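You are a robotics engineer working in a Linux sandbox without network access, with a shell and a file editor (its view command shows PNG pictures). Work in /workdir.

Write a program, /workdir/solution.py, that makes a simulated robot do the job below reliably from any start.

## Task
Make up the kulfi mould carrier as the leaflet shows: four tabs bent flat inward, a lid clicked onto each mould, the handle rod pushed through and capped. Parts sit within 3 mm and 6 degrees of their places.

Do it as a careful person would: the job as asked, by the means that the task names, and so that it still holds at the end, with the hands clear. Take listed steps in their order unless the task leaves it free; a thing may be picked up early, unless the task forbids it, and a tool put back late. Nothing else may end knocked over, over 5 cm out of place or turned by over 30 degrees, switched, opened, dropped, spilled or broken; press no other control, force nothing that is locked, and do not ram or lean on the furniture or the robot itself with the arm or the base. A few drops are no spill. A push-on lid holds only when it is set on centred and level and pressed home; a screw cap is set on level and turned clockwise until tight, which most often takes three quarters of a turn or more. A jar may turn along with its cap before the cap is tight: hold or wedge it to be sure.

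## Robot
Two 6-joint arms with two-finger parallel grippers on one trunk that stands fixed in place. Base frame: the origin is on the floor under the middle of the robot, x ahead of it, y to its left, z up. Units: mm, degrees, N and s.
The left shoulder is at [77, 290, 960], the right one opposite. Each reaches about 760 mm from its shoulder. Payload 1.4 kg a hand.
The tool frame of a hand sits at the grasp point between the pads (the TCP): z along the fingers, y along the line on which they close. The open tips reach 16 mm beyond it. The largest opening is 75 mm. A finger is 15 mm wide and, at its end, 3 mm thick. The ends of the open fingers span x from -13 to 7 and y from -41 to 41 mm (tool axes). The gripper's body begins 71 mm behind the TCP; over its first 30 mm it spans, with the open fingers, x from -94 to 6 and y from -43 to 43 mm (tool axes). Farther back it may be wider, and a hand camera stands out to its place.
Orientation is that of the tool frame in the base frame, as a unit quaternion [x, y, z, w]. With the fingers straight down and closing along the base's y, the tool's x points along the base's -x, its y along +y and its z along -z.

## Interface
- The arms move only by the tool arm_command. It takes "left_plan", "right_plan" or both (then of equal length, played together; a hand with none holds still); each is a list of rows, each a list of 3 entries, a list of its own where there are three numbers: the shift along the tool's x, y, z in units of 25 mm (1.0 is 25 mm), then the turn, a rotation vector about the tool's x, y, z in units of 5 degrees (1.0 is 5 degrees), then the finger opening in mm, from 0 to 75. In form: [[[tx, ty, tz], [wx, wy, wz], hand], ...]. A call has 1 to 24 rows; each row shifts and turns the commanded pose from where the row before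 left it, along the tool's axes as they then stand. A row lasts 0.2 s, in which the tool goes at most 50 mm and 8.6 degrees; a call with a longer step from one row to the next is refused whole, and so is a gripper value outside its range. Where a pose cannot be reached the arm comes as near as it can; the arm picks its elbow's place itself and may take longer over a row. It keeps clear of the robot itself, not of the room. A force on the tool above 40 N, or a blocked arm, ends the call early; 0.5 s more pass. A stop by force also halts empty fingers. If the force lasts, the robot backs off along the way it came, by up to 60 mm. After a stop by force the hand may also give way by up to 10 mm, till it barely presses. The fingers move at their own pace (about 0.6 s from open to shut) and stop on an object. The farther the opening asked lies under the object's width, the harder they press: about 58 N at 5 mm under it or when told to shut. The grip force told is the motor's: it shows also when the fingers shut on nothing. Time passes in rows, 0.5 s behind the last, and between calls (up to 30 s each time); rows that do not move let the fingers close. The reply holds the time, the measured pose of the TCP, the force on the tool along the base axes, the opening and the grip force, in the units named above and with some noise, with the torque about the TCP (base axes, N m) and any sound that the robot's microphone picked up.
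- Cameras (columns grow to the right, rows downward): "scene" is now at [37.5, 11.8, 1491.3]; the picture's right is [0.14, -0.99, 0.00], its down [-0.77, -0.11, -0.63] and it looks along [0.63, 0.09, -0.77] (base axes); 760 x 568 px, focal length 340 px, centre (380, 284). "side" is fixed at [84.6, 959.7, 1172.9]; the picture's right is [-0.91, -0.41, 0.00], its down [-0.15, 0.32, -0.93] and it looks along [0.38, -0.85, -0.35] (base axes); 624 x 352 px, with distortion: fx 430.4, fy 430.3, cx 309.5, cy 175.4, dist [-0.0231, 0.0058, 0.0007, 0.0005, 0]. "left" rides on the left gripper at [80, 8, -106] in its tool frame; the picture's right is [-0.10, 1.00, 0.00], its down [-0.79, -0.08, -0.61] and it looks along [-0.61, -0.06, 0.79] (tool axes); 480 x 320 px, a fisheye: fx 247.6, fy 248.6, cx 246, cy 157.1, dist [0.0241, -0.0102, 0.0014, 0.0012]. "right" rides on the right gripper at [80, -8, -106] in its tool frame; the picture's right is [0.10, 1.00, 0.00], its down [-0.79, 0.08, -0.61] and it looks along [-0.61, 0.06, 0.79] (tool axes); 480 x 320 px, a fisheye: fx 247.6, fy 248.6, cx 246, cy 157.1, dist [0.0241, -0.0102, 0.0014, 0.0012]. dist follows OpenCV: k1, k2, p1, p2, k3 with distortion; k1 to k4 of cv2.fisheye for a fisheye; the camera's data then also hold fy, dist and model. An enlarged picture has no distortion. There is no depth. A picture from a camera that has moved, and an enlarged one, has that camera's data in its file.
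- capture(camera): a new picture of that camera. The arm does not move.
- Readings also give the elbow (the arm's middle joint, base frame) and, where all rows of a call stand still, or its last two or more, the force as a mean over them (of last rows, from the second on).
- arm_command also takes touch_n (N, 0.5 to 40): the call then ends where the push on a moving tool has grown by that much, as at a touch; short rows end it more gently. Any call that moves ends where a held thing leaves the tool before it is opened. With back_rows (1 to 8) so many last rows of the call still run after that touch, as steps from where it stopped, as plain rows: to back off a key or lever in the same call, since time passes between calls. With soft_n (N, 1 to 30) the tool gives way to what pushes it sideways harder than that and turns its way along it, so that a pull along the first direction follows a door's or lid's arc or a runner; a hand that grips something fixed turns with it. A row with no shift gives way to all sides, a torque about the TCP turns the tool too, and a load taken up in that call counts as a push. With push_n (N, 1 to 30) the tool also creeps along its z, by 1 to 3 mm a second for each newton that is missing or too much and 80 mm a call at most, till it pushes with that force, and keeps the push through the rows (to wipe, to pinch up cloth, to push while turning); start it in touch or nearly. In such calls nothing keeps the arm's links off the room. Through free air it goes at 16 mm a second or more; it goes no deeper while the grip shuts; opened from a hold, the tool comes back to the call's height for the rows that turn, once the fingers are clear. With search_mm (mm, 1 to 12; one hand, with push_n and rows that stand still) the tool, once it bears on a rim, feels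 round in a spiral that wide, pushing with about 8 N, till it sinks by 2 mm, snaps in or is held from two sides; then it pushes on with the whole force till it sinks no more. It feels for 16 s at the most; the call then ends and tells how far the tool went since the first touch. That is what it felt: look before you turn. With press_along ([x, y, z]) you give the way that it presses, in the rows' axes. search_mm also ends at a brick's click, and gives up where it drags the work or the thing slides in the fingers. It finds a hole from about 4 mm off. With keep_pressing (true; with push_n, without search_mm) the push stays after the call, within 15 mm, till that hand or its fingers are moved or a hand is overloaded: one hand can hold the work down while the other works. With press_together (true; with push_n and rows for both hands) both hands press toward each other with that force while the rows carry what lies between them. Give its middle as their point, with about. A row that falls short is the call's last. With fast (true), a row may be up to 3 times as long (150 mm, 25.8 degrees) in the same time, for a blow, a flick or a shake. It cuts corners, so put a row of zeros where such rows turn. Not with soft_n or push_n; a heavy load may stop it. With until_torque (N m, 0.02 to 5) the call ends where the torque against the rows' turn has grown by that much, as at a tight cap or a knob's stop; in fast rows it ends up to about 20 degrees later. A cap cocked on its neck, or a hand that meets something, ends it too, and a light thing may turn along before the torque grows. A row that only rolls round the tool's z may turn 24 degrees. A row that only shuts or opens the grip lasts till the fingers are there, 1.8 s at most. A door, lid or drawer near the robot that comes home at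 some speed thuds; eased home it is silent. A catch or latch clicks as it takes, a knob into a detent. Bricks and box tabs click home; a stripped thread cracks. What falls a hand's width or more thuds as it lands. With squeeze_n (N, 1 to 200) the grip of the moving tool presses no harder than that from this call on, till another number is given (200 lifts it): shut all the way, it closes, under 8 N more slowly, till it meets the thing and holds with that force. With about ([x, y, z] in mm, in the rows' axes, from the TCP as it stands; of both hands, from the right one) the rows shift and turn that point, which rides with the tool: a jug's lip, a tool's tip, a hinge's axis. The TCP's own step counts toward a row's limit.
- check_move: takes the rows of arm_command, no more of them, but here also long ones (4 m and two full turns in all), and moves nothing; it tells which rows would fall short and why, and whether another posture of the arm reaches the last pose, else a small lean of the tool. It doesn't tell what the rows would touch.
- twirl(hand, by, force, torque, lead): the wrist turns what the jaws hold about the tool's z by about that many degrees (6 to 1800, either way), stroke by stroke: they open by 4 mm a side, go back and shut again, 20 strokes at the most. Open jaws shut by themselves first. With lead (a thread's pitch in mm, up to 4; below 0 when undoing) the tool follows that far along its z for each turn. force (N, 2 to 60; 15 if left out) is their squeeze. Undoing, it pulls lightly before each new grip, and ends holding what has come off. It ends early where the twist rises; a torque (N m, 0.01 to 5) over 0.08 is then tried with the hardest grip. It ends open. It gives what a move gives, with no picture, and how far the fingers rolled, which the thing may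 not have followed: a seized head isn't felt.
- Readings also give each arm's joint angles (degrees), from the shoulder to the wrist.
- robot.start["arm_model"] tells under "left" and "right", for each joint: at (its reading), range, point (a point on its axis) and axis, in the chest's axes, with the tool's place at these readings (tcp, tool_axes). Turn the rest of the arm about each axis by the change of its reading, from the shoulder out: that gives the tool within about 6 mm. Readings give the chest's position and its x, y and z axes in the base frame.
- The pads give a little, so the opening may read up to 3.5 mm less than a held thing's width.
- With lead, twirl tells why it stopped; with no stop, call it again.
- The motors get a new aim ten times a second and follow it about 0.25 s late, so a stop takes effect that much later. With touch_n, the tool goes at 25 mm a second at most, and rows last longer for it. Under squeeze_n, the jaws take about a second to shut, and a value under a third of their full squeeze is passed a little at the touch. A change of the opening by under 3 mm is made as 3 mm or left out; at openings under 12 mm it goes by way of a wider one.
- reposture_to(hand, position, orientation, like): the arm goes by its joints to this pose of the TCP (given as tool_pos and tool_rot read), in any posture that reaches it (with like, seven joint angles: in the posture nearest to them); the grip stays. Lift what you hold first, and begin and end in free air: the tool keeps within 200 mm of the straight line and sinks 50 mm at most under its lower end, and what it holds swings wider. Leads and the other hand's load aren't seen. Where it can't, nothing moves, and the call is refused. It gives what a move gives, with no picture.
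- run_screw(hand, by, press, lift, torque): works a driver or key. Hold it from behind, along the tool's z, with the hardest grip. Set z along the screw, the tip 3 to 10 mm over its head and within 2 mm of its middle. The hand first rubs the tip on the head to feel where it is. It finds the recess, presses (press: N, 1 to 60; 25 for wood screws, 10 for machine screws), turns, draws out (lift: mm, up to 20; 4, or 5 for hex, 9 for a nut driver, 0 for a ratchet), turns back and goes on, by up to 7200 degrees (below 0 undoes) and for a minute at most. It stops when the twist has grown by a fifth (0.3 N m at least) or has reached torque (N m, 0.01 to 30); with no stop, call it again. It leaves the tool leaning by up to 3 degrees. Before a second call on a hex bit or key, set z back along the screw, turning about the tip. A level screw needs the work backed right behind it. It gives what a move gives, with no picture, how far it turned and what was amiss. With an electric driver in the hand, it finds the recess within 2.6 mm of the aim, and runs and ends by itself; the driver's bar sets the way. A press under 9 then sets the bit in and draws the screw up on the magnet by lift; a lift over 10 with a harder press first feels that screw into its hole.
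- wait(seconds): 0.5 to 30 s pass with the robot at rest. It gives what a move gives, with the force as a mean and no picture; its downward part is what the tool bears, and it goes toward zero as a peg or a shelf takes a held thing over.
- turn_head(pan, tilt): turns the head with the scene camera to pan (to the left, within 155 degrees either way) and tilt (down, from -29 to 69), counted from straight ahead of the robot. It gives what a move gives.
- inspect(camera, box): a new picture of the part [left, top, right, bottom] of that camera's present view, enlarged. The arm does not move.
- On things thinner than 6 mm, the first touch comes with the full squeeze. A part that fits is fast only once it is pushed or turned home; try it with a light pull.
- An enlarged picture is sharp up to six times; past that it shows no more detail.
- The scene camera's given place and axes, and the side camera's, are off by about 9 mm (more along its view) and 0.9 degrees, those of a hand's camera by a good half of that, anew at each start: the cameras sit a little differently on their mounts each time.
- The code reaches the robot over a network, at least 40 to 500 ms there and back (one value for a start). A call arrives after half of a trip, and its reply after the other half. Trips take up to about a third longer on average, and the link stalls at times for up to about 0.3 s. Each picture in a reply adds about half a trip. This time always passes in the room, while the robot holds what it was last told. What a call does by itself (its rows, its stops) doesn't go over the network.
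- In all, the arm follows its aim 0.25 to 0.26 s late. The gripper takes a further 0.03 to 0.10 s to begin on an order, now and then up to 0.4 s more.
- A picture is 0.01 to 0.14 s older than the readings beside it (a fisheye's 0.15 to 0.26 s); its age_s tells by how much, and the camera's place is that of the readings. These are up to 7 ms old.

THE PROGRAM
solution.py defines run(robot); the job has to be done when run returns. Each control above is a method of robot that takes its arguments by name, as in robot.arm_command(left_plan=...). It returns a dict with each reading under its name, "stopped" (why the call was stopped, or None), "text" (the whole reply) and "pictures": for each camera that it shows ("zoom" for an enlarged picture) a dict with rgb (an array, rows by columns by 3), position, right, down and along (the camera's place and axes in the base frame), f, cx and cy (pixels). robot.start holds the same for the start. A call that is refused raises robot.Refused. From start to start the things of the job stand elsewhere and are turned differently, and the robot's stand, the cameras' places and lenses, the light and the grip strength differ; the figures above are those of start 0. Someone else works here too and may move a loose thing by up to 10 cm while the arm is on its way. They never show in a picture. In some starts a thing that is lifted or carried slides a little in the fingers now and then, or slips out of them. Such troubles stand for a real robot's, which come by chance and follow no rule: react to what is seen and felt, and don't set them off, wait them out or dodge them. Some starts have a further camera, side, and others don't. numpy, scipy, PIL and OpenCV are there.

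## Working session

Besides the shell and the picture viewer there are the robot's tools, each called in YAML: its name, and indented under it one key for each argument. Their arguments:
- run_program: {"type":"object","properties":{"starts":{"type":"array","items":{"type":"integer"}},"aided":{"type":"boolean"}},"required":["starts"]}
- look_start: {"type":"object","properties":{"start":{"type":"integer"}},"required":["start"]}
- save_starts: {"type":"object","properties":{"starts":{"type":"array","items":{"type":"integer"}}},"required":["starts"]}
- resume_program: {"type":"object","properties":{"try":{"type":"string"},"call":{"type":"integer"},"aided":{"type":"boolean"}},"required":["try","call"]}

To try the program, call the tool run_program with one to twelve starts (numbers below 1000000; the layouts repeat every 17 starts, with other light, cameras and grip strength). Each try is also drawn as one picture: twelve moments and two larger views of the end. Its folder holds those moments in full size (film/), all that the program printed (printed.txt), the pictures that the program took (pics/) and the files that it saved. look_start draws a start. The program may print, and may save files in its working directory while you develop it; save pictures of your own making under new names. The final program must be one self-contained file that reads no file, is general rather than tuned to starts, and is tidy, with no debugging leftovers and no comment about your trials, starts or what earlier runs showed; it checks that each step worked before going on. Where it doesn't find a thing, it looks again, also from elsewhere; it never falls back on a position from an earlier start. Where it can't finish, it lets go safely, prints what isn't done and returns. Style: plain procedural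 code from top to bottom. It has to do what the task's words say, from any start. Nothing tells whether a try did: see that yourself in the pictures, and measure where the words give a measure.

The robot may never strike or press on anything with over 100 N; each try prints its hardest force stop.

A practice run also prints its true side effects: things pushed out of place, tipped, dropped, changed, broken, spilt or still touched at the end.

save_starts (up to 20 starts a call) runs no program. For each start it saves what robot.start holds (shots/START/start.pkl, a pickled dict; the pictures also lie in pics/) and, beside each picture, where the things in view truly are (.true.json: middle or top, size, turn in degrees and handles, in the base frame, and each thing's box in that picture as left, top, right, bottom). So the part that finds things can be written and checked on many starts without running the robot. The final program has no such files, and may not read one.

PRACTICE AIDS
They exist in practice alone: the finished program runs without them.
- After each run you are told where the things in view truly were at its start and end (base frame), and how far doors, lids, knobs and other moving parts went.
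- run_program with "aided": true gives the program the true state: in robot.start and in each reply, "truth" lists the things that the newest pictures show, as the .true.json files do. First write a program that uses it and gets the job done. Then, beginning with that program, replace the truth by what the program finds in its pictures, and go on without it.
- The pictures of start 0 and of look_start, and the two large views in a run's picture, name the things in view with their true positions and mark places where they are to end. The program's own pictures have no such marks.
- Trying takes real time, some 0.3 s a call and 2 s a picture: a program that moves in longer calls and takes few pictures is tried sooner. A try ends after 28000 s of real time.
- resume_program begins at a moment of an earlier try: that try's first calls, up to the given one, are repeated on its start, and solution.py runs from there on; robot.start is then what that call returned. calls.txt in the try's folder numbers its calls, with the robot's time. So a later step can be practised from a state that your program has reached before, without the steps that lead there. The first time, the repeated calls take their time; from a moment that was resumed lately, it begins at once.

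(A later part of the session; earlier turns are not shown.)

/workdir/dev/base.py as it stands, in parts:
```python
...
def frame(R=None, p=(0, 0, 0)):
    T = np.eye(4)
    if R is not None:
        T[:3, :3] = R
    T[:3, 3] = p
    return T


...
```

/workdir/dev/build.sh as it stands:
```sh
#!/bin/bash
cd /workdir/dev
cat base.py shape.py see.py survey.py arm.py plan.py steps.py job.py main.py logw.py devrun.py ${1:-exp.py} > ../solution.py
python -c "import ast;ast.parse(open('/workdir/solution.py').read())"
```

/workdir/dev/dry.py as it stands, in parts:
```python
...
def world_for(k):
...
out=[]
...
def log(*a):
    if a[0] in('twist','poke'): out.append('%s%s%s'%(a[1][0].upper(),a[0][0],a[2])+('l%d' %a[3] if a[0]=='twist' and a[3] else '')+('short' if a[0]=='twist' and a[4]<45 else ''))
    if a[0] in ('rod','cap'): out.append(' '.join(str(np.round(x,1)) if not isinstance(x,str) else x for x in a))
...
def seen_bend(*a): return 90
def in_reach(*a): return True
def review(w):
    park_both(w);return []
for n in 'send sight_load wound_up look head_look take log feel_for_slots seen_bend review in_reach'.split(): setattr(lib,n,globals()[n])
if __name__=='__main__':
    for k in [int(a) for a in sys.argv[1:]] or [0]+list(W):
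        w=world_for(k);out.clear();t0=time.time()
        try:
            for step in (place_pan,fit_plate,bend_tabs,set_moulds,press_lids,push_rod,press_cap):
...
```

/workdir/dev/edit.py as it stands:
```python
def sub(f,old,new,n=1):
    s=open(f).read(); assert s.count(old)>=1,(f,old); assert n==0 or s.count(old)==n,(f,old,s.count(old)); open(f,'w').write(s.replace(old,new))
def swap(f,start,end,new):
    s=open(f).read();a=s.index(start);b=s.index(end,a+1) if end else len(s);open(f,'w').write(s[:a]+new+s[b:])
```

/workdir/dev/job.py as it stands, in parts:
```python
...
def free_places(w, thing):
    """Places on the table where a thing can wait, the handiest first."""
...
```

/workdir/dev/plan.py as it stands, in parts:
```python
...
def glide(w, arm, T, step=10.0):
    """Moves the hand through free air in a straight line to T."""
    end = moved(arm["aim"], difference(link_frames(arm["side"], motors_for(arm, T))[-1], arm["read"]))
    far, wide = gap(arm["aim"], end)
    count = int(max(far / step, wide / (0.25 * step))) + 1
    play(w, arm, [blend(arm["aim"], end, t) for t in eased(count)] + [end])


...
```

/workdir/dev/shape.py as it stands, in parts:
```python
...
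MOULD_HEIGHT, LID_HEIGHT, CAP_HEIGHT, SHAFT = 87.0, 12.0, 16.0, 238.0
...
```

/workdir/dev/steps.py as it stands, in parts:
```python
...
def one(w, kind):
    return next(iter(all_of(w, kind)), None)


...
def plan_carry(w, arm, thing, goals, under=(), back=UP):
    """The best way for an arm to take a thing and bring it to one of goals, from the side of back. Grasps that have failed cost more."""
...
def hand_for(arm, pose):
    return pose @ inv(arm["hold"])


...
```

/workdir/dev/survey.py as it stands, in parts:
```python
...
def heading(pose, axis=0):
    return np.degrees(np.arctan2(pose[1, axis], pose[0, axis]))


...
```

```bash
cd /workdir/dev; cat lib.py | head -40; cat survey.py; cat arm.py
```

```text
import sys; sys.path.insert(0,'/workdir/dev')
import os,time
from load import *
for _m in ('base','shape','see','survey','arm','plan','steps','job','main'):
    _f=f'/workdir/dev/{_m}.py'
    if os.path.exists(_f): exec(compile(open(_f).read(),_f,'exec'))
def draw(view,camera,things,blockers=None,up=1,col=(255,0,255)):
    img=cv2.resize(view['rgb'],None,fx=up,fy=up,interpolation=cv2.INTER_CUBIC)
    for t in things:
        M=visible_outline(t,camera[:3,3],things if blockers is None else blockers)
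        if not len(M): continue
        uv,n,g,ok=project(view,camera,M,None)
        for u,v in (uv[ok]+0.5)*up-0.5:
            img[int(round(v)),int(round(u))]=col
    return img
RUNS={k:f'005_start{k}' for k in (1,2,3,4,5,6,9,10,13,14,15,16)}
def truth(L):
    N={'carrier pan':'pan','hole plate':'plate','kulfi mould':'mould','handle rod':'rod','mould lid':'lid','rod cap':'cap'}
    best=max((x[3]['truth'] for x in L if x[3].get('truth')),key=len)
    return [dict(t,kind=N[t['name']]) for t in best if t['name'] in N]
def bestq(r,s):
    from scipy.optimize import least_squares
    P=read_pose(r,s);q0=read_joints(r,s)
    def f(q):
        d=difference(link_frames(s,q)[-1],P)
        return np.r_[d[:3]/0.06,d[3:]/0.06,(q-q0)/0.05]
    return least_squares(f,q0).x
def jac(s,q):
    T=link_frames(s,q)[-1]
    return np.array([difference(link_frames(s,q+0.01*e)[-1],T)/0.01 for e in np.eye(6)]).T
def log(*a): pass
def fake_world(things=()):
    st=pickle.load(open('/workdir/shots/0/start.pkl','rb'))
    class R: start=st
    w=new_world(R);w['things']=list(things)
    for side,arm in w['arms'].items():
        s=SIDES[side];arm['q']=joints_for(side,frame(hand_axes(60*s,12),(200,540*s,1010)))
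    w['head']=frame(None,(37,11,1491))
    return w
def fake_carrier(x,y,yaw=90):


# ---------------------------------------------------------------- finding the parts from the head

WORK_AREA = ((290, 790), (-520, 760))
STILL = np.eye(6) * 1e-8
STANDING = [10, 10, 0.05, 0.01, 0.01, 4]
SPREADS = {"plate": [10, 10, 3, 0.5, 3, 4], "rod": [0.1, 10, 10, 4, 0.2, 1]}
FILL = {"lid": (GOLD, 9, 20, 70, 0.3), "cap": (RED, 12, 7, 40, 0.3), "mould": (DARK, MOULD_HEIGHT, 13, 25, 0.45)}


def upright(x, y, z=TABLE, yaw=0.0):
    return frame(turn([0, 0, yaw]), (x, y, z))


def fallen(x, y, yaw):
    """The pose of a mould that lies on its side."""
    return frame(turn([0, 0, yaw]) @ turn([0, 84.1, 0]), (x, y, TABLE + 12))


def spread_of(thing):
    """How far a thing may be from where it was last seen, along and about its own axes."""
    return SPREADS["rod"] if lying(thing) else SPREADS.get(thing["kind"], STANDING)


def has_its_colour(views, camera, thing, blockers):
    """Whether the inside of a lid, cap or mould's mouth is gold, red or dark, where it shows."""
    tone, z, radius, share, least = FILL[thing["kind"]]
    P = apply(thing["pose"], np.vstack([ring((0, 0, z), radius * k, 12)[:, :3] for k in (0.5, 1)]))
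    for b in blockers:
        if b is not thing:
            P = P[~hidden(P, camera[:3, 3], b, 1.0)]
    values = []
    for view in views:
        uv = to_pixels(view, apply(inv(camera), P))
        uv = uv[in_picture(view, uv)]
        if len(uv):
            usual = np.percentile(view["soft"][::8, ::8].reshape(-1, 3), 60, axis=0)
            values += list(np.log(sample(view["soft"], uv[None])[0] / usual) @ tone)
    return len(values) > 3 and np.percentile(values, share) > least


def best_fit(views, camera, guesses, spread, blockers):
    for thing in guesses:
        adjust(views, camera, STILL, [(thing, spread)], blockers + [thing], [8, 6, 4, 3, 2, 1.5])
    return max(guesses, key=lambda t: t["match"] * min(t["seen"], 60), default={"match": 0})


def find_large(views, camera, kind, area, blockers, loose_height=False):
    yaws = range(-20, 21, 4) if kind in ("leaflet", "beam") else range(0, 180, 5)
    lies = ((0, 17), (6, 13), (-6, 13)) if kind == "plate" else ((0, 0),)
    poses = [frame(turn([0, 0, yaw]) @ turn([0, tilt, 0]), (0, 0, TABLE + z)) for yaw in yaws for tilt, z in lies]
    guesses = candidates(views, camera, kind, poses, area, 8 if kind in ("leaflet", "beam") else 5, 4, 15)
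    spread = np.maximum(SPREADS.get(kind, STANDING), [0, 0, 12, 1, 1, 0] if loose_height else 0)
    thing = best_fit(views, camera, guesses, spread, blockers)
    return thing if thing["match"] > 0.5 else None


def find_round(views, camera, kind, area, blockers):
    found, (count, match, seen) = [], (30, 0.8, 19) if kind == "mould" else (14, 0.4, 9)
    for thing in candidates(views, camera, kind, [upright(0, 0)], area, 2.5, count, 16):
        if has_its_colour(views, camera, thing, blockers):
            adjust(views, camera, STILL, [(thing, STANDING)], blockers, [4, 3, 2, 1.5, 1.5])
            if thing["match"] > match and thing["seen"] > seen and has_its_colour(views, camera, thing, blockers):
                found.append(thing)
    kept = []
    for thing in sorted(found, key=lambda t: -t["match"]):
        if all(np.linalg.norm((thing["pose"] - k["pose"])[:2, 3]) > 20 for k in kept):
            kept.append(thing)
    return kept


def find_rod(views, camera, area, blockers):
    guesses = []
    for spot in candidates(views, camera, "cap", [upright(0, 0, TABLE + 12)], area, 2.5, 5, 20):
        x, y = spot["pose"][:2, 3]
        lying = [frame(turn([0, 0, yaw]) @ turn([0, 90, 0]), (0, 0, TABLE + 20)) for yaw in np.arange(0, 360, 2.0)]
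        guesses += candidates(views, camera, "rod", lying, ((x - 16, x + 17), (y - 16, y + 17)), 3, 1, 10)
    rod = best_fit(views, camera, sorted(guesses, key=lambda t: -t["support"])[:3], SPREADS["rod"], blockers)
    return rod if rod["match"] > 0.45 else None


def find_fallen_mould(views, camera, things, blockers):
    poses, field = [fallen(0, 0, yaw) for yaw in range(0, 360, 8)], solids_of(things)
    patches = [((x, x + 100), (y, y + 100)) for x in range(290, 690, 100) for y in range(*WORK_AREA[1], 100)]
    guesses = [t for patch in patches for t in candidates(views, camera, "mould", poses, patch, 3, 5, 15)]
    guesses = [t for t in guesses if room_for(field, placed(t["pose"], SKINS["mould"][::3])) > -5]
    mould = best_fit(views, camera, guesses, SPREADS["rod"], things + blockers)
    return mould if mould["match"] > 0.66 and mould["seen"] > 45 else None


def seen_at_height(camera, point, z):
    """The point at a height that a camera sees in the same direction as the given one."""
    return point + (camera[:3, 3] - point) * (z - point[2]) / (camera[2, 3] - point[2])


def heading(pose, axis=0):
    return np.degrees(np.arctan2(pose[1, axis], pose[0, axis]))


def level_camera(views, camera, things):
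    """The head camera's true height and lean, from the sizes of parts that stand level on the table."""
    lower = np.mean([TABLE - t["pose"][2, 3] for t in things if t["kind"] != "plate"] or [0]) * UP
    camera = shifted(camera, lower)
    for thing in things:
        thing["pose"] = shifted(thing["pose"], lower)
        if thing["kind"] != "plate":
            thing["pose"] = upright(*seen_at_height(camera, thing["pose"][:3, 3], TABLE), heading(thing["pose"]))
    loose = [(t, np.array(spread_of(t)) * [4, 4, 2, 1, 1, 1]) for t in things]
    return adjust(views, camera, np.diag([0.01, 0.01, 15, 1, 1, 0.001]) ** 2, loose, things, [6, 5, 4, 3, 2, 2, 1.5, 1.5])[0]


# ---------------------------------------------------------------- where a hand truly is

# An arm's errors: base (6), joint zeros (6), camera mount (6), play of the joints (6).
ERROR_SPREAD = np.r_[12, 12, 2, 0.12, 0.12, 1, 0.6, 0.8, 1.5, 2, 1, 3, 3, 3, 5, 0.3, 0.3, 0.3, 0.04, 0.03, 0.03, 0.05, 0.15, 0.15]
PLAY = 0.13
UNMODELLED = np.diag([0.6, 0.6, 0.6, 0.12, 0.12, 0.12]) ** 2


def new_arm(side, start):
    pose = read_pose(start, side)
    errors = np.zeros(24)
    errors[18] = PLAY
    return {"side": side, "aim": pose, "read": pose, "grip": 75.0, "width": start[side + "_width"], "load": None,
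            "mount": inv(pose) @ camera_pose(start["pictures"][side]), "errors": errors, "spread": np.diag(ERROR_SPREAD ** 2),
            "fix": np.eye(4), "q": joints_for(side, pose), "lag": np.zeros(6), "hang": np.zeros(6),
            "force": np.zeros(3), "hover": None, "calibrated": False, "lens": start["pictures"][side]}


def base_of(arm, errors):
    pivot = frame(None, (400, 0, 850))
    return moved(pivot, errors[:6]) @ inv(pivot)


def modelled_hand(arm, errors):
    return base_of(arm, errors) @ link_frames(arm["side"], arm["q"] + errors[6:12] - errors[18:] * arm["lag"])[-1]


def modelled_camera(arm, errors):
    return modelled_hand(arm, errors) @ moved(arm["mount"], errors[12:18])


def hand_pose(arm):
    return arm["fix"] @ modelled_hand(arm, arm["errors"])


def hand_camera(arm):
    return arm["fix"] @ modelled_camera(arm, arm["errors"])


def hand_body(arm, pose=None):
    return {"kind": "hand", "pose": hand_pose(arm) if pose is None else pose, "blur": 2.5,
            "solids": finger_solids(arm["width"]) + HAND_BODY[:2]}


def carried_thing(arm):
    arm["load"]["pose"] = hand_pose(arm) @ arm["hold"]
    return arm["load"]


def note_joints(arm, q):
    if q is not None:
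        arm["lag"], arm["q"] = np.clip(arm["lag"] + (q - arm["q"]) / PLAY, -1, 1), q


def camera_slopes(arm, errors):
    camera = modelled_camera(arm, errors)
    return camera, np.array([difference(modelled_camera(arm, errors + 0.05 * e), camera) / 0.05 for e in np.eye(24)]).T


def learn(arm, camera, information):
    """Updates the arm's errors with a camera pose that was measured against the parts."""
    noise = np.linalg.inv(information + 1e-4 * np.eye(6)) + UNMODELLED
    errors, P = arm["errors"], arm["spread"]
    for _ in range(2):
        expected, H = camera_slopes(arm, errors)
        gain = P @ H.T @ np.linalg.inv(H @ P @ H.T + noise)
        errors = arm["errors"] + gain @ (difference(camera, expected) + H @ (errors - arm["errors"]))
    arm["errors"], arm["spread"] = errors, P - gain @ H @ P


def fit_mount(arm, views):
    """Finds how the camera sits on the hand from the outline of the open fingers."""
    fingers = [{"kind": "finger", "pose": np.eye(4), "outline": finger_outline(s, arm["width"]),
                "middle": (-8, s * (arm["width"] / 2 + 6), -20)} for s in (-1, 1)]
    shifts = np.array([(x, y, 0.0) for x in range(-14, 15) for y in range(-10, 11)])
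    support = sum(scan(v, arm["mount"], f, shifts, 1.5) for f in fingers for v in views)
    spread = np.diag(ERROR_SPREAD[12:18] ** 2)
    mount, information = adjust(views, shifted(arm["mount"], -shifts[support.argmax()]), 2 * spread,
                                [(f, [1e-3] * 6) for f in fingers], [], [3, 3, 2, 2, 1.5, 1, 1])
    if min(f["match"] for f in fingers) < 0.35:
        return False
    noise = np.linalg.inv(information + 1e-4 * np.eye(6)) + np.diag([0.4, 0.3, 0.6, 0.3, 0.3, 0.3]) ** 2
    gain = spread @ np.linalg.inv(spread + noise)
    arm["errors"][12:18], arm["spread"][12:18, 12:18] = gain @ difference(mount, arm["mount"]), spread - gain @ spread
    return True


def in_sight(view, camera, things):
    out = []
    for t in things:
        C = apply(inv(camera) @ t["pose"], outline(t, camera[:3, 3])[:, :3])
        if (in_picture(view, to_pixels(view, C)) & (C[:, 2] > 15) & (np.linalg.norm(C, axis=1) < 520)).sum() > 8:
            out.append(t)
    return out


def rough_camera(view, camera, marks, blockers, far):
    """The turn and shift of a hand camera, within far, that lay the known parts best over its picture."""
    steps = np.linspace(-far, far, 33)
    shifts = np.array([(x, y, 0.0) for x in steps for y in steps])
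    best = (-np.inf, camera)
    for roll in np.linspace(-far / 6, far / 6, 9 if far > 20 else 3):
        tried = moved(camera, np.r_[0, 0, 0, 0, 0, roll])
        support = sum(scan(view, tried, t, shifts, far / 8, blockers) * min(len(visible_outline(t, tried[:3, 3], blockers)), 120) for t in marks)
        if support.max() > best[0]:
            best = (support.max(), shifted(tried, -shifts[support.argmax()]))
    return best[1]


def match_of(things):
    return sum(t["match"] * t["seen"] for t in things) / max(sum(t["seen"] for t in things), 1)


def fit_camera(arm, views, things, focus, far, slack, reaches):
    """One try to fit a hand's camera, on copies of the things. Returns the camera, its information, the marks and the focus."""
    expected, H = camera_slopes(arm, arm["errors"])
    spread = H @ arm["spread"] @ H.T + UNMODELLED * slack
    others = [dict(t) for t in in_sight(views[0], expected, things) if all(t is not f for f, _ in focus)]
    marks = [t for t in others if t["kind"] not in ("leaflet", "beam", "bottle") and "seat" not in t]
    focus = [(dict(t), s) for t, s in focus]
    blockers = others + [t for t, _ in focus] + ([carried_thing(arm)] if arm["load"] else []) + [hand_body(arm)]
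    start = rough_camera(views[0], expected, marks + [t for t, _ in focus], blockers[-1:], far) if far and (marks or focus) else expected
    blockers[-1]["pose"] = start @ inv(expected) @ blockers[-1]["pose"]
    loose = [(t, np.array([0.5, 0.5, 0.4, 0.15, 0.15, 0.15]) * (3 if lying(t) else t.get("doubt", 1))) for t in marks]
    return (*adjust(views, start, spread, loose + focus, blockers, reaches), marks, [t for t, _ in focus])


def place_hand(arm, views, things, focus=()):
    """Fits the hand's camera to the known parts, and the things of focus, (thing, spreads), to the pictures."""
    arm["read"], arm["fix"] = camera_pose(views[0]) @ inv(arm["mount"]), np.eye(4)
    note_joints(arm, joints_for(arm["side"], arm["read"]))
    H = camera_slopes(arm, arm["errors"])[1]
    spread = H @ arm["spread"] @ H.T
    fine = [4, 3, 2, 1.5, 1]
    tries = [(0, 1, fine), (0, 1, [8, 6, 5] + fine), (12, 3, [5] + fine), (0, 36, [8, 6, 5] + fine)]
    if np.sqrt(np.trace(spread[:3, :3])) + 4 * np.sqrt(np.trace(spread[3:, 3:])) > 5:
        tries = [(48, 3, [10, 10, 7, 5] + fine)] + tries
    best = (-1, None)
    for far, slack, reaches in tries:
        fit = fit_camera(arm, views, things, focus, far, slack, reaches)
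        score = (match_of(fit[2] + fit[3]) + match_of(fit[3] or fit[2])) / 2 - slack / 400
        if score > best[0] + 0.04:
            best = (score, fit)
        if best[0] > 0.8:
            break
    camera, information, marks, found = best[1]
    for (thing, _), copy in zip(focus, found):
        thing.update(copy)
    seen = sum(t["seen"] for t in marks)
    if match_of(marks) > 0.55 and seen > 60:
        learn(arm, camera, information)
    arm["fix"] = camera @ inv(modelled_camera(arm, arm["errors"]))
    return match_of(marks), seen


HOLD_SPREADS = {"lid": [2, 0.3, 1.5, 0.6, 2.5, 1], "mould": [2, 0.3, 2, 0.4, 3, 1], "cap": [2, 0.3, 1.5, 0.6, 4, 1],
                "plate": [1, 2, 3, 2, 2, 1], "pan": [1, 2, 3, 2, 2, 1], "rod": [2, 0.3, 3, 0.4, 3, 1]}


def fit_hold(arm, views, hold, reaches):
    kind, mount = arm["load"]["kind"], moved(arm["mount"], arm["errors"][12:18])
    thing = {"kind": kind, "pose": hold}
    if kind == "mould":
        eye = apply(inv(hold), mount[:3, 3])
        body = silhouette(PROFILES[kind], eye, 32, PLAIN)
        thing["outline"] = np.vstack([MOUTH, body[body[:, 2] < 74]]) if eye[2] > MOULD_HEIGHT + 8 else body
    adjust(views, mount, STILL, [(thing, HOLD_SPREADS[kind])], [thing, dict(hand_body(arm, np.eye(4)), blur=1.2)], reaches)
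    return thing


def fit_load(arm, views):
    """Measures how the carried thing sits in the fingers, where it may have slid or turned. Returns how well it matches."""
    best = fit_hold(arm, views, arm["hold"], [5, 4, 3, 2, 1.5, 1, 1])
    if best["match"] < 0.8:
        down = unit(-hand_pose(arm)[2, :3] * [1, 0, 1])
        angles = (0,) if arm["load"]["kind"] in ("rod", "mould") else (0, -9, 9)
        holds = [swung(shifted(arm["hold"], slide * down), (0, 0, 6), (0, angle, 0)) for slide in (0, 4, 8, 12, 16) for angle in angles]
        other = max((fit_hold(arm, views, hold, [3, 3, 2, 1.5, 1]) for hold in holds), key=lambda t: t["match"])
        best = fit_hold(arm, views, other["pose"], [2, 1.5, 1, 1]) if other["match"] > best["match"] + 0.08 else best
    if best["match"] > 0.45:
        arm["hold"] = best["pose"]
    return best["match"]
```

```bash
cd /workdir/dev; cat > e.py <<'E'
from edit import *
sub('dry.py',"def in_reach(*a): return True","""def in_reach(*a): return True
def find_carrier(w): return None
def thread_eye(w,arm,watcher,seat,depth,before):
    glide(w,arm,hand_for(arm,one(w,'plate')['pose']@seat@frame(None,(0,0,depth-SHAFT+(7 if depth==0 else 0)))))
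_watch=watch
def watch(*a):
    try: _watch(*a)
    except AttributeError: pass""")
sub('dry.py',"review in_reach'","review in_reach find_carrier thread_eye watch'")
sub('dry.py',"if a[0] in('twist','poke'): out.append(","if a[0]=='DRAG': out.append('DRAG')\n    if a[0]=='poke' and abs(a[4][1])<0.6: out.append('CROSS')\n    if a[0] in('twist','poke'): out.append(")
E
python e.py
(OMP_NUM_THREADS=1 python dry.py 0 1 2 3 4 5 6 > d1.txt 2>&1 &  OMP_NUM_THREADS=1 python dry.py 9 10 13 14 15 16 > d2.txt 2>&1; wait); cat d1.txt d2.txt | cut -c1-600
```

```text
0 20s 2840 Rlid10/8>(388,-380) Llid10/8>(388,320) Rlid20/6>(388,-280) Lpan15/9>(430,120) | Lpla15/8 | Lt5.8 Lp7.3 Lt5.7short Lp8.3 Lt6.8 Rp7.6 Lt7.4l12 Lp6.8 | Rmou48/5 Rmou40/6 Rmou40/5 Lmou61/-0 Rmou48/5 Rmou40/4 | Llid10/7 Rlid38/6 Llid20/6 Rlid20/5 Rlid30/6 Rlid20/6 | rod 6.3 [ 0.5  0.1 -0.8] [-0. -0. -1.] Lrod32/6 | Lcap30/6>(388,-80) cap 1.9 [ 0.  0. -1.] [0. 1. 0.] [ 18.1  40.9 123.8 -74.7  18.1   0. ] Rcap0/2 |
1 19s 2868 Rlid10/8>(335,-320) Rmou30/6>(355,-400) Rlid10/7>(415,-80) Lpan15/9>(400,160) | Lpla15/8 | Lt6.1 Lp7.2 Lt8.8 Lp8.2 Lt6.9 Rp7.0 Lt8.3 Lp7.2 | Lmou20/6 Rmou40/5 Rmou40/5 Rmou30/6 Lmou55/0 Rmou40/2 | Llid10/7 Llid10/6 Llid20/6 Rlid30/6 Llid30/5 Rlid20/6 | rod 6.6 [ 0. -0. -1.] [-0. -0. -1.] Lrod0/7 | Lcap0/9>(355,-40) cap 2.2 [ 0.  0. -1.] [0. 1. 0.] [ 25.3  39.5 127.3 -76.8  25.3   0. ] Rcap0/2 |
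2 17s 2184 Llid10/7>(366,340) Lpan15/7>(400,130) | Lpla16/7 | Lt5.8 Lp7.3 Lt7.0 Lp8.3 Lt6.7 Rp8.1 Lt8.1 Lp7.2 | Rmou40/5 Rmou40/5 Rmou48/4 Rmou61/4 Lmou55/0 Rmou48/3 | Llid10/7 Llid10/7 Llid20/7 Rlid20/7 Rlid20/7 Rlid30/3 | rod 6.3 [ 0.6 -0.  -0.8] [-0. -0. -1.] Lrod40/6 | TROUBLE no way to bring the cap to the rod
3 17s 2800 Lmou10/8>(379,340) Rlid20/7>(419,-280) Rlid20/7>(419,-380) Lpan15/8>(420,110) | Lpla26/6 | Rt5.7l25 Lp7.4 Lt5.7short Lp8.3 Lt6.7 Rp8.0 Lt7.4l12 Lp6.8 | Lmou10/8 Lmou30/6 Rmou30/6 Lmou40/2 Rmou48/5 Rmou55/4 | Llid10/7 Rlid30/6 Rlid30/6 Rlid20/7 Rlid20/7 Rlid10/8 | rod 6.3 [ 0.1 -0.  -1. ] [-0. -0. -1.] Lrod8/6 | Lcap10/7>(379,-100) cap 1.9 [ 0.  0. -1.] [0. 1. 0.] [ 17.1  39.5 127.2 -76.7  17.1   0. ] Rcap0/2 |
4 13s 2585 Rlid10/8>(387,-400) Rcap0/6>(387,-180) Lpan15/8>(400,70) | Lpla15/7 | Rt6.1 Lp7.6 Lt3.7short Lp8.4 Lt6.5 Rp7.9 Lt7.3l12 Rp7.7 | Rmou30/6 Rmou20/6 Rmou40/5 Rmou40/-0 Rmou48/5 Rmou55/4 | Llid20/6 Rlid20/7 Rlid20/7 Rlid20/7 Rlid10/8 Rlid10/5 | rod 5.8 [ 0. -0. -1.] [ 0.5 -0.  -0.8] Lrod0/6 | cap 1.7 [ 0.  0. -1.] [0. 1. 0.] [ 11.8  36.5 134.8 -81.3  11.8   0. ] Rcap0/2 |
5 23s 2867 Rlid20/7>(360,-300) Rlid30/6>(420,-380) Lmou10/8>(480,360) Llid20/7>(360,-160) Lpan15/6>(410,130) | Lpla25/6 | Lt5.8 Lp7.3 Lt7.0 Lp8.3 Lt6.8 Rp7.7 Lt7.3 Lp7.2 | Lmou10/8 Lmou30/6 Rmou40/5 Rmou30/6 Lmou55/0 Rmou55/3 | Llid10/7 Rlid38/6 Llid20/7 Rlid30/6 Rlid20/6 Rlid45/3 | rod 6.4 [-0. -0. -1.] [-0. -0. -1.] Lrod0/6 | Lcap20/7>(380,-80) cap 2.1 [ 0.  0. -1.] [0. 1. 0.] [ 20.5  39.2 128.  -77.2  20.5   0. ] Rcap0/2 |
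6 17s 2653 Lcap0/6>(392,-80) Rmou40/6>(432,-380) Lpan15/6>(430,150) | Lpla26/6 | Lt6.1 Lp7.2 Lt7.1 Lp8.2 Lt7.0 Rp6.7 Lt7.5l12 Lp7.3 | Rmou48/5 Rmou40/6 Rmou40/5 Rmou55/-1 Rmou48/5 Rmou61/3 | Llid10/5 Rlid38/6 Llid20/5 Llid10/2 Rlid30/6 Rlid20/6 | rod 6.4 [ 0.1 -0.  -1. ] [ 0.5 -0.  -0.8] Lrod8/6 | cap 2.2 [ 0.  0. -1.] [0. 1. 0.] [ 22.2  42.1 121.  -73.1  22.2   0. ] Rcap0/2 |
9 20s 2892 Lmou10/8>(350,320) Rlid10/8>(350,-100) Rlid10/8>(350,-280) Rlid20/7>(410,-360) Lpan15/8>(400,120) | Lpla26/6 | Rt6.0l25 Lp7.4 Lt7.0 Lp8.3 Lt6.7 Rp8.0 Lt7.6 Lp7.1 | Lmou10/8 Lmou30/6 Rmou30/6 Rmou40/6 Lmou55/-0 Rmou55/4 | Llid10/7 Rlid30/6 Rlid30/6 Rlid20/7 Rlid20/7 Rlid45/3 | rod 6.4 [ 0.1 -0.  -1. ] [-0. -0. -1.] Lrod8/6 | Lcap0/-9>(390,-80) cap 2.0 [ 0.  0. -1.] [0. 1. 0.] [ 19.6  37.9 131.3 -79.2  19.6   0. ] Rcap0/2 |
10 19s 2866 Lmou10/8>(373,300) Rlid10/8>(373,-300) Rmou20/7>(413,-380) Lpan15/8>(400,90) | Lpla18/7 | Rt6.0l25 Lp7.5 Lt3.8short Lp8.4 Lt6.5 Rp8.0 Lt7.3l12 Rp7.8 | Lmou10/8 Rmou30/6 Rmou30/6 Rmou20/7 Rmou55/4 Rmou61/4 | Llid20/6 Rlid30/6 Rlid30/6 Rlid20/7 Llid30/5 Rlid45/-13>(433,-160) Rlid10/8 | rod 5.4 [ 0.7  0.  -0.7] [-0. -0. -1.] Lrod48/5 | Lcap20/7>(353,-120) cap 1.8 [ 0.  0. -1.] [0. 1. 0.] [ 15.   37.  133.6 -80.6  15.    0. ] Rcap0/2 |
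13 20s 2920 Rlid20/7>(402,-320) Rmou20/7>(362,-400) Lmou10/8>(362,460) Lpan15/8>(410,100) | Lpla15/7 | Rt6.0l25 Lp7.4 Lt5.6short Lp8.3 Lt6.6 Rp8.0 Lt7.4l12 Lp7.0 | Lmou10/8 Rmou30/6 Rmou30/6 Lmou40/2 Rmou40/5 Rmou55/4 | Llid10/7 Rlid30/6 Llid20/7 Rlid20/7 Rlid20/7 DRAG Llid46/-1 | rod 6.3 [-0. -0. -1.] [-0. -0. -1.] Lrod0/6 | Lcap10/8>(362,-100) cap 1.9 [ 0.  0. -1.] [0. 1. 0.] [ 16.1  38.2 130.5 -78.7  16.1   0. ] Rcap0/2 |
14 19s 2704 Rmou30/6>(355,-260) Rlid30/6>(355,-360) Lpan15/9>(440,140) | Lpla15/8 | Lt6.0 Lp7.2 Lt5.8short Lp8.2 Lt7.0 Rp6.9 Lt7.4l12 Lp6.9 | Lmou30/5 Rmou40/6 Rmou40/5 Rmou30/2 Rmou48/5 Rmou55/2 | Llid10/7 Rlid38/6 Llid20/6 Llid20/7 Rlid30/6 Llid30/5 | rod 6.4 [ 0. -0. -1.] [-0. -0. -1.] Lrod0/6 | Lcap0/8>(355,-60) cap 1.7 [ 0.  0. -1.] [0. 1. 0.] [ 19.9  44.  117.  -71.   19.9  12. ] Rcap0/2 |
15 24s 2916 Lcap0/9>(379,320) Rlid10/8>(359,-300) Rlid20/7>(399,-400) Lmou20/7>(399,380) Lpan15/8>(400,120) | Lpla15/7 | Rt6.0l25 Lp7.4 Lt7.0 Lp8.3 Lt6.7 Rp8.0 Lt7.6 Lp7.1 | Lmou10/8 Rmou30/6 Rmou30/6 Rmou30/6 Lmou30/5 Rmou48/4 | Llid20/6 Rlid30/6 Rlid30/6 Rlid20/7 Rlid30/2 Rlid45/3 | rod 4.1 [ 0.7  0.2 -0.7] [ 0.5  0.2 -0.8] Lrod49/4 | Lcap0/6>(379,-80) cap 2.0 [ 0.  0. -1.] [0. 1. 0.] [ 19.6  37.9 131.3 -79.2  19.6   0. ] Rcap0/2 |
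16 14s 2672 Llid20/7>(350,480) Lpan15/8>(400,80) | Lpla15/8 | Lt7.3l12 Rp7.8 Lt6.5 Rp8.0 Lt3.8short Lp8.4 Rt6.0l25 Lp7.5 | Rmou40/5 Rmou30/6 Rmou30/6 Rmou20/7 Rmou40/5 Rmou55/4 | Llid10/7 Rlid30/6 Llid20/7 Rlid20/7 Rlid20/7 Rlid10/7 | rod 3.7 [-0.2  0.2 -0.9] [ 0.6  0.2 -0.7] Lrod20/4 | Lcap10/7>(350,-120) cap 1.7 [ 0.  0. -1.] [0. 1. 0.] [ 13.4  36.7 134.3 -81.   13.4   0. ] Rcap0/2 |
```

```bash
cd /workdir/dev; cat > t72.py <<'E'
from dry import *
import dry
for k in (2,9,10):
    w=world_for(k)
    print(k,[(t['kind'],t['pose'][:2,3].round().tolist(), round(heading(t['pose']))) for t in w['things'] if t['kind'] in ('cap','beam','lid','block','leaflet','cradle','cover')])
w=world_for(2)
for step in (place_pan,fit_plate,bend_tabs,set_moulds,press_lids,push_rod): step(w)
cap=one(w,'cap');print(cap['pose'][:3,3],w['spot'][:3,3])
for a in w['arms'].values():
    for aw in (False,True):
        cap['awkward']=aw;print(a['side'],aw,plan_carry(w,a,cap,[])['merit'])
print([ (P[:2,3].tolist()) for P in free_places(w,cap)][:30])
E
python t72.py; grep -l "" ../runs/03[36]_start*/notes.txt | while read f; do s=$(echo $f | sed 's/.*start//; s/\/.*//'); echo $((s%17)) $s $(grep -h "TAKE.* cap" $f | sed 's/.*TAKE//; s/  */ /g' | tr '\n' '|' | cut -c1-200); done | sort -n
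```

```text
2 [('block', [583.0, -29.0], 90), ('leaflet', [650.0, 346.0], 1), ('beam', [501.0, -348.0], -1), ('lid', [479.0, -32.0], 0), ('lid', [397.0, -106.0], 0), ('lid', [458.0, 301.0], 0), ('lid', [385.0, -188.0], 0), ('lid', [374.0, 47.0], 0), ('lid', [346.0, -27.0], 0), ('cap', [477.0, 533.0], 0), ('cover', [547.0, 459.0], 92), ('cradle', [415.0, 644.0], -92)]
9 [('block', [583.0, -18.0], 90), ('leaflet', [650.0, 358.0], 2), ('beam', [509.0, -337.0], 0), ('lid', [440.0, -32.0], 0), ('lid', [350.0, 72.0], 0), ('lid', [556.0, -161.0], 0), ('lid', [364.0, -6.0], 0), ('lid', [463.0, 61.0], 0), ('lid', [425.0, -212.0], 0), ('cap', [429.0, 279.0], 0), ('cover', [528.0, 597.0], 91), ('cradle', [428.0, 611.0], -99)]
10 [('block', [580.0, -69.0], 90), ('leaflet', [641.0, 290.0], 0), ('beam', [505.0, -389.0], 0), ('lid', [688.0, -143.0], 0), ('lid', [456.0, -97.0], 0), ('lid', [378.0, 59.0], 0), ('lid', [395.0, -199.0], 0), ('lid', [375.0, -118.0], 0), ('lid', [571.0, 65.0], 0), ('cap', [354.0, 379.0], 0), ('cover', [528.0, 475.0], 99), ('cradle', [407.0, 624.0], -89)]
[477.24 533.18 760.  ] [400. 130. 760.]
left False -15.0
left True -15.0
right False -15.0
right True -15.0
[[426.0522323158514, 380.0], [406.0522323158514, 380.0], [386.0522323158514, 400.0], [366.0522323158514, 400.0], [386.0522323158514, 380.0], [406.0522323158514, 400.0], [426.0522323158514, 360.0], [346.0522323158514, 400.0], [406.0522323158514, 360.0], [366.0522323158514, 380.0], [426.0522323158514, 400.0], [386.0522323158514, 360.0], [346.0522323158514, 380.0], [366.0522323158514, 360.0], [386.0522323158514, 340.0], [346.0522323158514, 360.0], [366.0522323158514, 340.0], [346.0522323158514, 340.0], [386.0522323158514, 320.0], [366.0522323158514, 320.0], [346.0522323158514, 320.0], [446.0522323158514,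 360.0], [446.0522323158514, 380.0], [446.0522323158514, 400.0], [346.0522323158514, 420.0], [386.0522323158514, -80.0], [366.0522323158514, -80.0], [346.0522323158514, 480.0], [346.0522323158514, -80.0], [406.0522323158514, -100.0]]
0 51 left cap [610. 218. 760.] tilt 30 merit 5.9 [ 400. -100. 760.]| right cap [ 399. -101. 760.] tilt 0 merit 1.9 [410. -14. 894.]|
0 85 left cap [613. 225. 760.] tilt 30 merit 5.6 [385. -80. 760.]| right cap [388. -82. 760.] tilt 0 merit 1.8 [429. 5. 894.]|
1 52 left cap [460. 327. 760.] tilt 0 merit 8.6 [355. -40. 760.]| right cap [356. -41. 760.] tilt 0 merit 2.2 [395. 50. 895.]|
2 53 left cap [478. 532. 760.] tilt 10 merit 8.1 [381. -80. 760.]| right cap [381. -80. 760.] tilt 0 merit 1.9 [399. 18. 895.]|
2 87 left cap [487. 542. 760.] tilt 10 merit 8.0 [376. -60. 760.]| right cap [376. -60. 760.] tilt 0 merit 1.9 [395. 29. 894.]|
3 54 left cap [357. 529. 760.] tilt 0 merit 8.8 [357. -60. 760.]| right cap [357. -60. 760.] tilt 0 merit 2.0 [397. 26. 896.]|
4 55 left cap [384. 76. 760.] tilt 10 merit 7.6 [435. 480. 760.]| left cap [436. 479. 760.] tilt 20 merit 6.7 [ 395. -140. 760.]| right cap [ 395. -140. 760.] tilt 10 merit -1.5 [397. -56. 894.]|
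4 89 right cap [394. 80. 760.] tilt 10 merit 6.5 [ 384. -180. 760.]| right cap [ 383. -183. 760.] tilt 10 merit -1.4 [390. -57. 894.]|
5 56 left cap [606. 308. 760.] tilt 20 merit 7.2 [376. -60. 760.]| right cap [375. -59. 760.] tilt 0 merit 2.2 [398. 38. 895.]|
6 57 right cap [462. 37. 760.] tilt 0 merit 5.8 [ 437. -360. 760.]|
6 91 right cap [460. 47. 760.] tilt 0 merit 5.8 [ 417. -340. 760.]| right cap [ 419. -337. 760.] tilt 0 merit 2.1 [404. 76. 896.]|
7 58 left cap [566. 331. 760.] tilt 10 merit 7.9 [374. -60. 760.]| right cap [374. -59. 760.] tilt 0 merit 2.3 [412. 35. 895.]|
8 59 left cap [415. 211. 760.] tilt 0 merit 8.9 [433. 380. 760.]| left cap [432. 378. 760.] tilt 10 merit 8.0 [393. -80. 760.]| right cap [393. -80. 760.] tilt 0 merit 1.8 [426. 7. 894.]|
9 94 left cap [429. 279. 760.] tilt 0 merit 2.5 [389. -80. 760.]| right cap [390. -81. 760.] tilt 0 merit 1.9 [398. 11. 896.]|
10 61 left cap [361. 366. 760.] tilt 10 merit 7.9 [ 361. -100. 760.]| right cap [ 362. -100. 760.] tilt 0 merit 1.9 [402. -11. 895.]|
10 95 left cap [363. 381. 760.] tilt 10 merit 7.9 [ 363. -100. 760.]| left cap [392. 303. 760.] tilt 20 merit 7.1 [ 383. -100. 760.]| right cap [ 383. -100. 760.] tilt 0 merit 1.7 [405. -13. 895.]|
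11 96 left cap [402. 262. 760.] tilt 40 merit 1.9 [ 399. -120. 760.]| right cap [ 400. -122. 760.] tilt 0 merit 1.2 [398. -23. 894.]|
12 97 right cap [375. 179. 760.] tilt 30 merit 6.2 [ 347. -380. 760.]| right cap [ 349. -379. 760.] tilt 0 merit 1.1 [393. -18. 895.]|
13 64
13 81 left cap [359. 525. 760.] tilt 20 merit 7.1 [ 359. -120. 760.]| right cap [ 359. -120. 760.] tilt 10 merit -1.5 [386. -19. 895.]|
13 98
14 65 left cap [345. 639. 760.] tilt 0 merit 7.9 [335. -60. 760.]| right cap [335. -61. 760.] tilt 0 merit 2.0 [422. 21. 895.]|
15 100 left cap [382. 234. 760.] tilt 0 merit 8.8 [375. 320. 760.]| left cap [374. 321. 760.] tilt 10 merit 8.0 [375. -80. 760.]| right cap [376. -80. 760.] tilt 0 merit 2.1 [395. 12. 895.]|
16 101 left cap [370. 338. 760.] tilt 20 merit 7.1 [ 370. -120. 760.]| right cap [ 371. -121. 760.] tilt 10 merit -1.4 [392. -28. 894.]|
```

```bash
cd /workdir/dev; cat see.py; cat logw.py
```

```text
# ---------------------------------------------------------------- fitting outlines to pictures

MIDDLES = {"lid": (0, 0, 6), "cap": (0, 0, 8), "rod": (0, 0, -8), "mould": (0, 0, MOULD_HEIGHT), "beam": (60, 0, 40),
           "bottle": (0, 0, 90)}


def make_view(pic):
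    view = dict(pic)
    view["soft"] = cv2.GaussianBlur(np.asarray(pic["rgb"], np.float32)[..., :3] + 25, (0, 0), 0.7)
    return view


def in_picture(view, uv, border=3):
    h, w = view["soft"].shape[:2]
    return (uv[..., 0] > border) & (uv[..., 0] < w - 1 - border) & (uv[..., 1] > border) & (uv[..., 1] < h - 1 - border)


def sample(image, uv):
    uv = np.asarray(uv, np.float32)
    return cv2.remap(image, uv[..., 0], uv[..., 1], cv2.INTER_LINEAR, borderMode=cv2.BORDER_REPLICATE)


def hidden(P, eye, blocker, grow):
    """Which points lie behind the solids of blocker, grown by grow."""
    back = inv(blocker["pose"])
    P, eye = apply(back, P), apply(back, eye)
    length = np.linalg.norm(eye - P, axis=1)
    out = np.zeros(len(P), bool)
    for piece in blocker.get("solids") or SOLIDS[blocker["kind"]]:
        F = piece["faces"]
        a, b = P @ F[:, :3].T + F[:, 3] - grow, F[:, :3] @ eye + F[:, 3] - grow
        t = a / np.where(abs(a - b) < 1e-9, 1e-9, a - b)
        enter, leave = np.where(a > 0, t, 0).max(1), np.where(b > 0, t, 1).min(1)
        out |= (b > 0).any() & ~((a > 0) & (b > 0)).any(1) & (enter < leave) & (leave * length > 4)
    return out


def visible_outline(thing, eye, blockers):
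    M = carried(thing["pose"], outline(thing, eye))
    keep = np.ones(len(M), bool)
    for b in blockers:
        if b is not thing or b["kind"] in ("plate", "pan"):
            keep &= ~hidden(M[:, :3], eye, b, b.get("blur", 1.0) if b is not thing else -0.3)
    return M[keep]


def project(view, camera, M, middle):
    """Pixels of edge samples, their outward normals and the pixels' motion along these for a shift of the samples."""
    C = apply(inv(camera), M[:, :3])
    uv = to_pixels(view, C)
    slope = np.stack([to_pixels(view, C + 0.1 * axis) - uv for axis in camera[:3, :3]], -1) / 0.1
    along = unit(np.einsum("nij,nj->ni", slope, M[:, 3:6]))
    n = np.c_[along[:, 1], -along[:, 0]]
    if middle is not None:
        n *= np.where(((uv - to_pixels(view, apply(inv(camera), middle))) * n).sum(1) < 0, -1, 1)[:, None]
    elif len(n):
        n *= -1
    return uv, n, np.einsum("ni,nij->nj", n, slope), in_picture(view, uv) & (C[:, 2] > 15)


def middle_of(thing):
    middle = thing.get("middle", MIDDLES.get(thing["kind"]))
    return None if middle is None else apply(thing["pose"], middle)


def find_edges(view, uv, n, tone, reach):
    """Offset along n to the likeliest edge within reach pixels, and its strength between 0 and 1."""
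    s = np.arange(-np.ceil(reach.max()) - 3, np.ceil(reach.max()) + 3.1, 0.5)
    across = np.c_[n[:, 1], -n[:, 0]]
    strip = sum(sample(view["soft"], (uv + k * across)[:, None] + s[:, None] * n[:, None]) for k in (-1.2, 0, 1.2)) / 3
    plain, g, s = strip[:, :-2] - strip[:, 2:], np.log(strip[:, :-2] / strip[:, 2:]), s[1:-1]
    grey = g.mean(2)
    g = np.where(tone.any(1)[:, None], np.maximum((g * tone[:, None]).sum(2), 0),
                 np.sqrt(grey ** 2 + 6 * ((g - grey[..., None]) ** 2).sum(2)))
    x = s / reach[:, None]
    score = ((g >= np.roll(g, 1, 1)) & (g > np.roll(g, -1, 1)) & (abs(x) <= 1)) * g / (g + 0.1) * np.exp(-x * x)
    i, k = np.arange(len(g)), np.clip(score.argmax(1), 3, len(s) - 4)
    strength = g[i, k] * (score.max(1) > 0) * (g[i, k] > 0.015)
    slope = (plain * plain[i, k][:, None]).sum(2)
    k = k - 2 + slope[i[:, None], k[:, None] + np.arange(-2, 3)].argmax(1)
    a, b, c = slope[i, k - 1], slope[i, k], slope[i, k + 1]
    return s[k] + np.clip(0.25 * (a - c) / np.minimum(a - 2 * b + c, -1e-6), -0.3, 0.3), strength / (strength + 0.04)


def adjust(views, camera, camera_spread, loose, blockers, reaches):
    """Fits the camera and the things of loose, a list of (thing, spreads along its own axes), to edges in the views.

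    Moves the things, notes how well each matches, and returns the camera with the information gained on it."""
    size = 6 + 6 * len(loose)
    prior = np.diag(np.r_[np.zeros(6), np.ravel([1 / np.square(s) for _, s in loose])])
    prior[:6, :6] = np.linalg.inv(camera_spread)
    first, starts, x = camera, [t["pose"] for t, _ in loose], np.zeros(size)
    for reach in reaches:
        blocks = []
        for k, (thing, _) in enumerate(loose):
            M = visible_outline(thing, camera[:3, 3], blockers)
            good, seen, R = 0, 0, starts[k][:3, :3]
            for view in views:
                uv, n, g, ok = project(view, camera, M, middle_of(thing))
                if ok.sum() < 4:
                    continue
                P, g = M[ok, :3], g[ok]
                scale = view["f"] / np.linalg.norm(P - camera[:3, 3], axis=1)
                span = np.clip(reach * scale, 1.8, 25)
                off, weight = find_edges(view, uv[ok], n[ok], M[ok, 6:], span)
                J = np.hstack([-g, -np.radians(np.cross(P - camera[:3, 3], g)), g @ R,
                               np.radians(np.cross(P - thing["pose"][:3, 3], g)) @ R])
                blocks.append((np.r_[0:6, 6 + 6 * k:12 + 6 * k], J, off, weight, span / 3.5))
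                good, seen = good + ((weight > 0.35) & (abs(off) < np.maximum(0.9, 0.7 * scale))).sum(), seen + ok.sum()
            thing["match"], thing["seen"] = good / max(seen, 1), seen
        step, H = np.zeros(size), prior
        for sweep in range(4):
            H, b = prior.copy(), -prior @ x
            for columns, J, off, weight, soft in blocks:
                w = weight / (1 + ((J @ step[columns] - off) / soft / (1 if sweep else 2.5)) ** 2) / np.maximum(soft, 0.8) ** 2
                H[np.ix_(columns, columns)] += J.T @ (w[:, None] * J)
                b[columns] += J.T @ (w * off)
            step = np.linalg.solve(H, b)
        x += step
        camera = moved(first, x[:6])
        for k, (thing, _) in enumerate(loose):
            thing["pose"] = starts[k] @ moved(np.eye(4), x[6 + 6 * k:12 + 6 * k])
    return camera, np.linalg.inv(np.linalg.inv(H)[:6, :6]) - prior[:6, :6]


def edge_field(view, tone, blur):
    """Edge directions as two planes: plain gradients for a colour, doubled angles for edges of any kind."""
    key = (tuple(tone), round(blur, 1))
    if key not in view:
        image = cv2.GaussianBlur(np.log(view["soft"]), (0, 0), 0.8)
        gx, gy = cv2.Sobel(image, -1, 1, 0) / 8, cv2.Sobel(image, -1, 0, 1) / 8
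        if tone.any():
            field = -np.dstack([gx @ tone, gy @ tone])
            field /= np.linalg.norm(field, axis=2, keepdims=True) + 0.06
        else:
            gx, gy = [3 * g - 2 * g.mean(2, keepdims=True) for g in (gx, gy)]
            field = np.dstack([(gx * gx - gy * gy).mean(2), 2 * (gx * gy).mean(2)])
            field /= np.linalg.norm(field, axis=2, keepdims=True) + 0.001
        view[key] = cv2.GaussianBlur(field.astype(np.float32), (0, 0), blur)
    return view[key]


def scan(view, camera, thing, shifts, step, blockers=()):
    """Edge support for the thing at each of the shifts of its pose."""
    probe = dict(thing, pose=shifted(thing["pose"], shifts.mean(0)))
    M = visible_outline(probe, camera[:3, 3], [probe, *blockers])
    if len(M) < 4:
        return np.zeros(len(shifts))
    M = M[::max(1, len(M) // 70)]
    n = project(view, camera, M, middle_of(probe))[1]
    R = camera[:3, :3]
    C = ((shifts - shifts.mean(0)) @ R)[:, None].astype(np.float32) + apply(inv(camera), M[:, :3]).astype(np.float32)
    uv = to_pixels(view, C)
    blur = max(0.8, 0.55 * step * view["f"] / np.linalg.norm(probe["pose"][:3, 3] - camera[:3, 3]))
    total = 0
    for tone in np.unique(M[:, 6:], axis=0):
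        some = (M[:, 6:] == tone).all(1)
        a, b = n[some].T
        want = np.c_[a, b] if tone.any() else np.c_[a * a - b * b, 2 * a * b]
        support = (sample(edge_field(view, tone, blur), uv[:, some]) * want.astype(np.float32)).sum(2)
        total = total + (support * in_picture(view, uv[:, some])).sum(1)
    return total / len(M)


def slide(view, camera, thing, spans, blockers):
    """Shifts a thing, by up to each of two spans either way, to where the picture bears it out best."""
    a, b = [np.outer(np.linspace(-1, 1, 2 * int(np.linalg.norm(s)) + 1), s) for s in spans]
    shifts = (a[:, None] + b).reshape(-1, 3)
    thing["pose"] = shifted(thing["pose"], shifts[scan(view, camera, thing, shifts, 1.5, blockers).argmax()])


def candidates(views, camera, kind, poses, area, step, count, apart):
    """The best supported poses of a kind: each of poses shifted over area, ((x0, x1), (y0, y1))."""
    grid = np.array([(x, y, 0) for x in np.arange(*area[0], step) for y in np.arange(*area[1], step)], float)
    found = []
    for view in views:
        inside = grid[in_picture(view, to_pixels(view, apply(inv(camera), grid + poses[0][:3, 3])), 0)]
        for shifts in np.array_split(inside, len(inside) // 8000 + 1) if len(inside) else []:
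            for pose in poses:
                score = scan(view, camera, {"kind": kind, "pose": pose}, shifts, step)
                for _ in range(count if len(poses) < 4 else 1):
                    k = score.argmax()
                    found.append((score[k], shifted(pose, shifts[k])))
                    score[np.linalg.norm(shifts - shifts[k], axis=1) < apart] = -1
    best = []
    for score, pose in sorted(found, key=lambda f: -f[0]):
        if len(best) < count and all(gap(pose, b["pose"])[0] > apart or gap(pose, b["pose"])[1] > 5 for b in best):
            best.append({"kind": kind, "pose": pose, "support": score})
    return best
import pickle as _pickle


class Logged:
    def __init__(self, robot):
        self.robot, self.start, self.Refused, self.n = robot, robot.start, robot.Refused, 0
        self.file = open("log.pkl", "wb")
        self.note("start", {}, robot.start)

    def note(self, name, args, r):
        lean = dict(r)
        lean["pictures"] = {c: {k: v for k, v in p.items() if k != "rgb"} for c, p in r.get("pictures", {}).items()}
        _pickle.dump((self.n, name, args, lean), self.file)
        self.file.flush()

    def __getattr__(self, name):
        def call(**args):
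            self.n += 1
            r = getattr(self.robot, name)(**args)
            self.note(name, args, r)
            return r
        return call
```

```bash
cd /workdir/dev; ./build.sh && cp ../solution.py old/037.py
```

```text
(no output)
```

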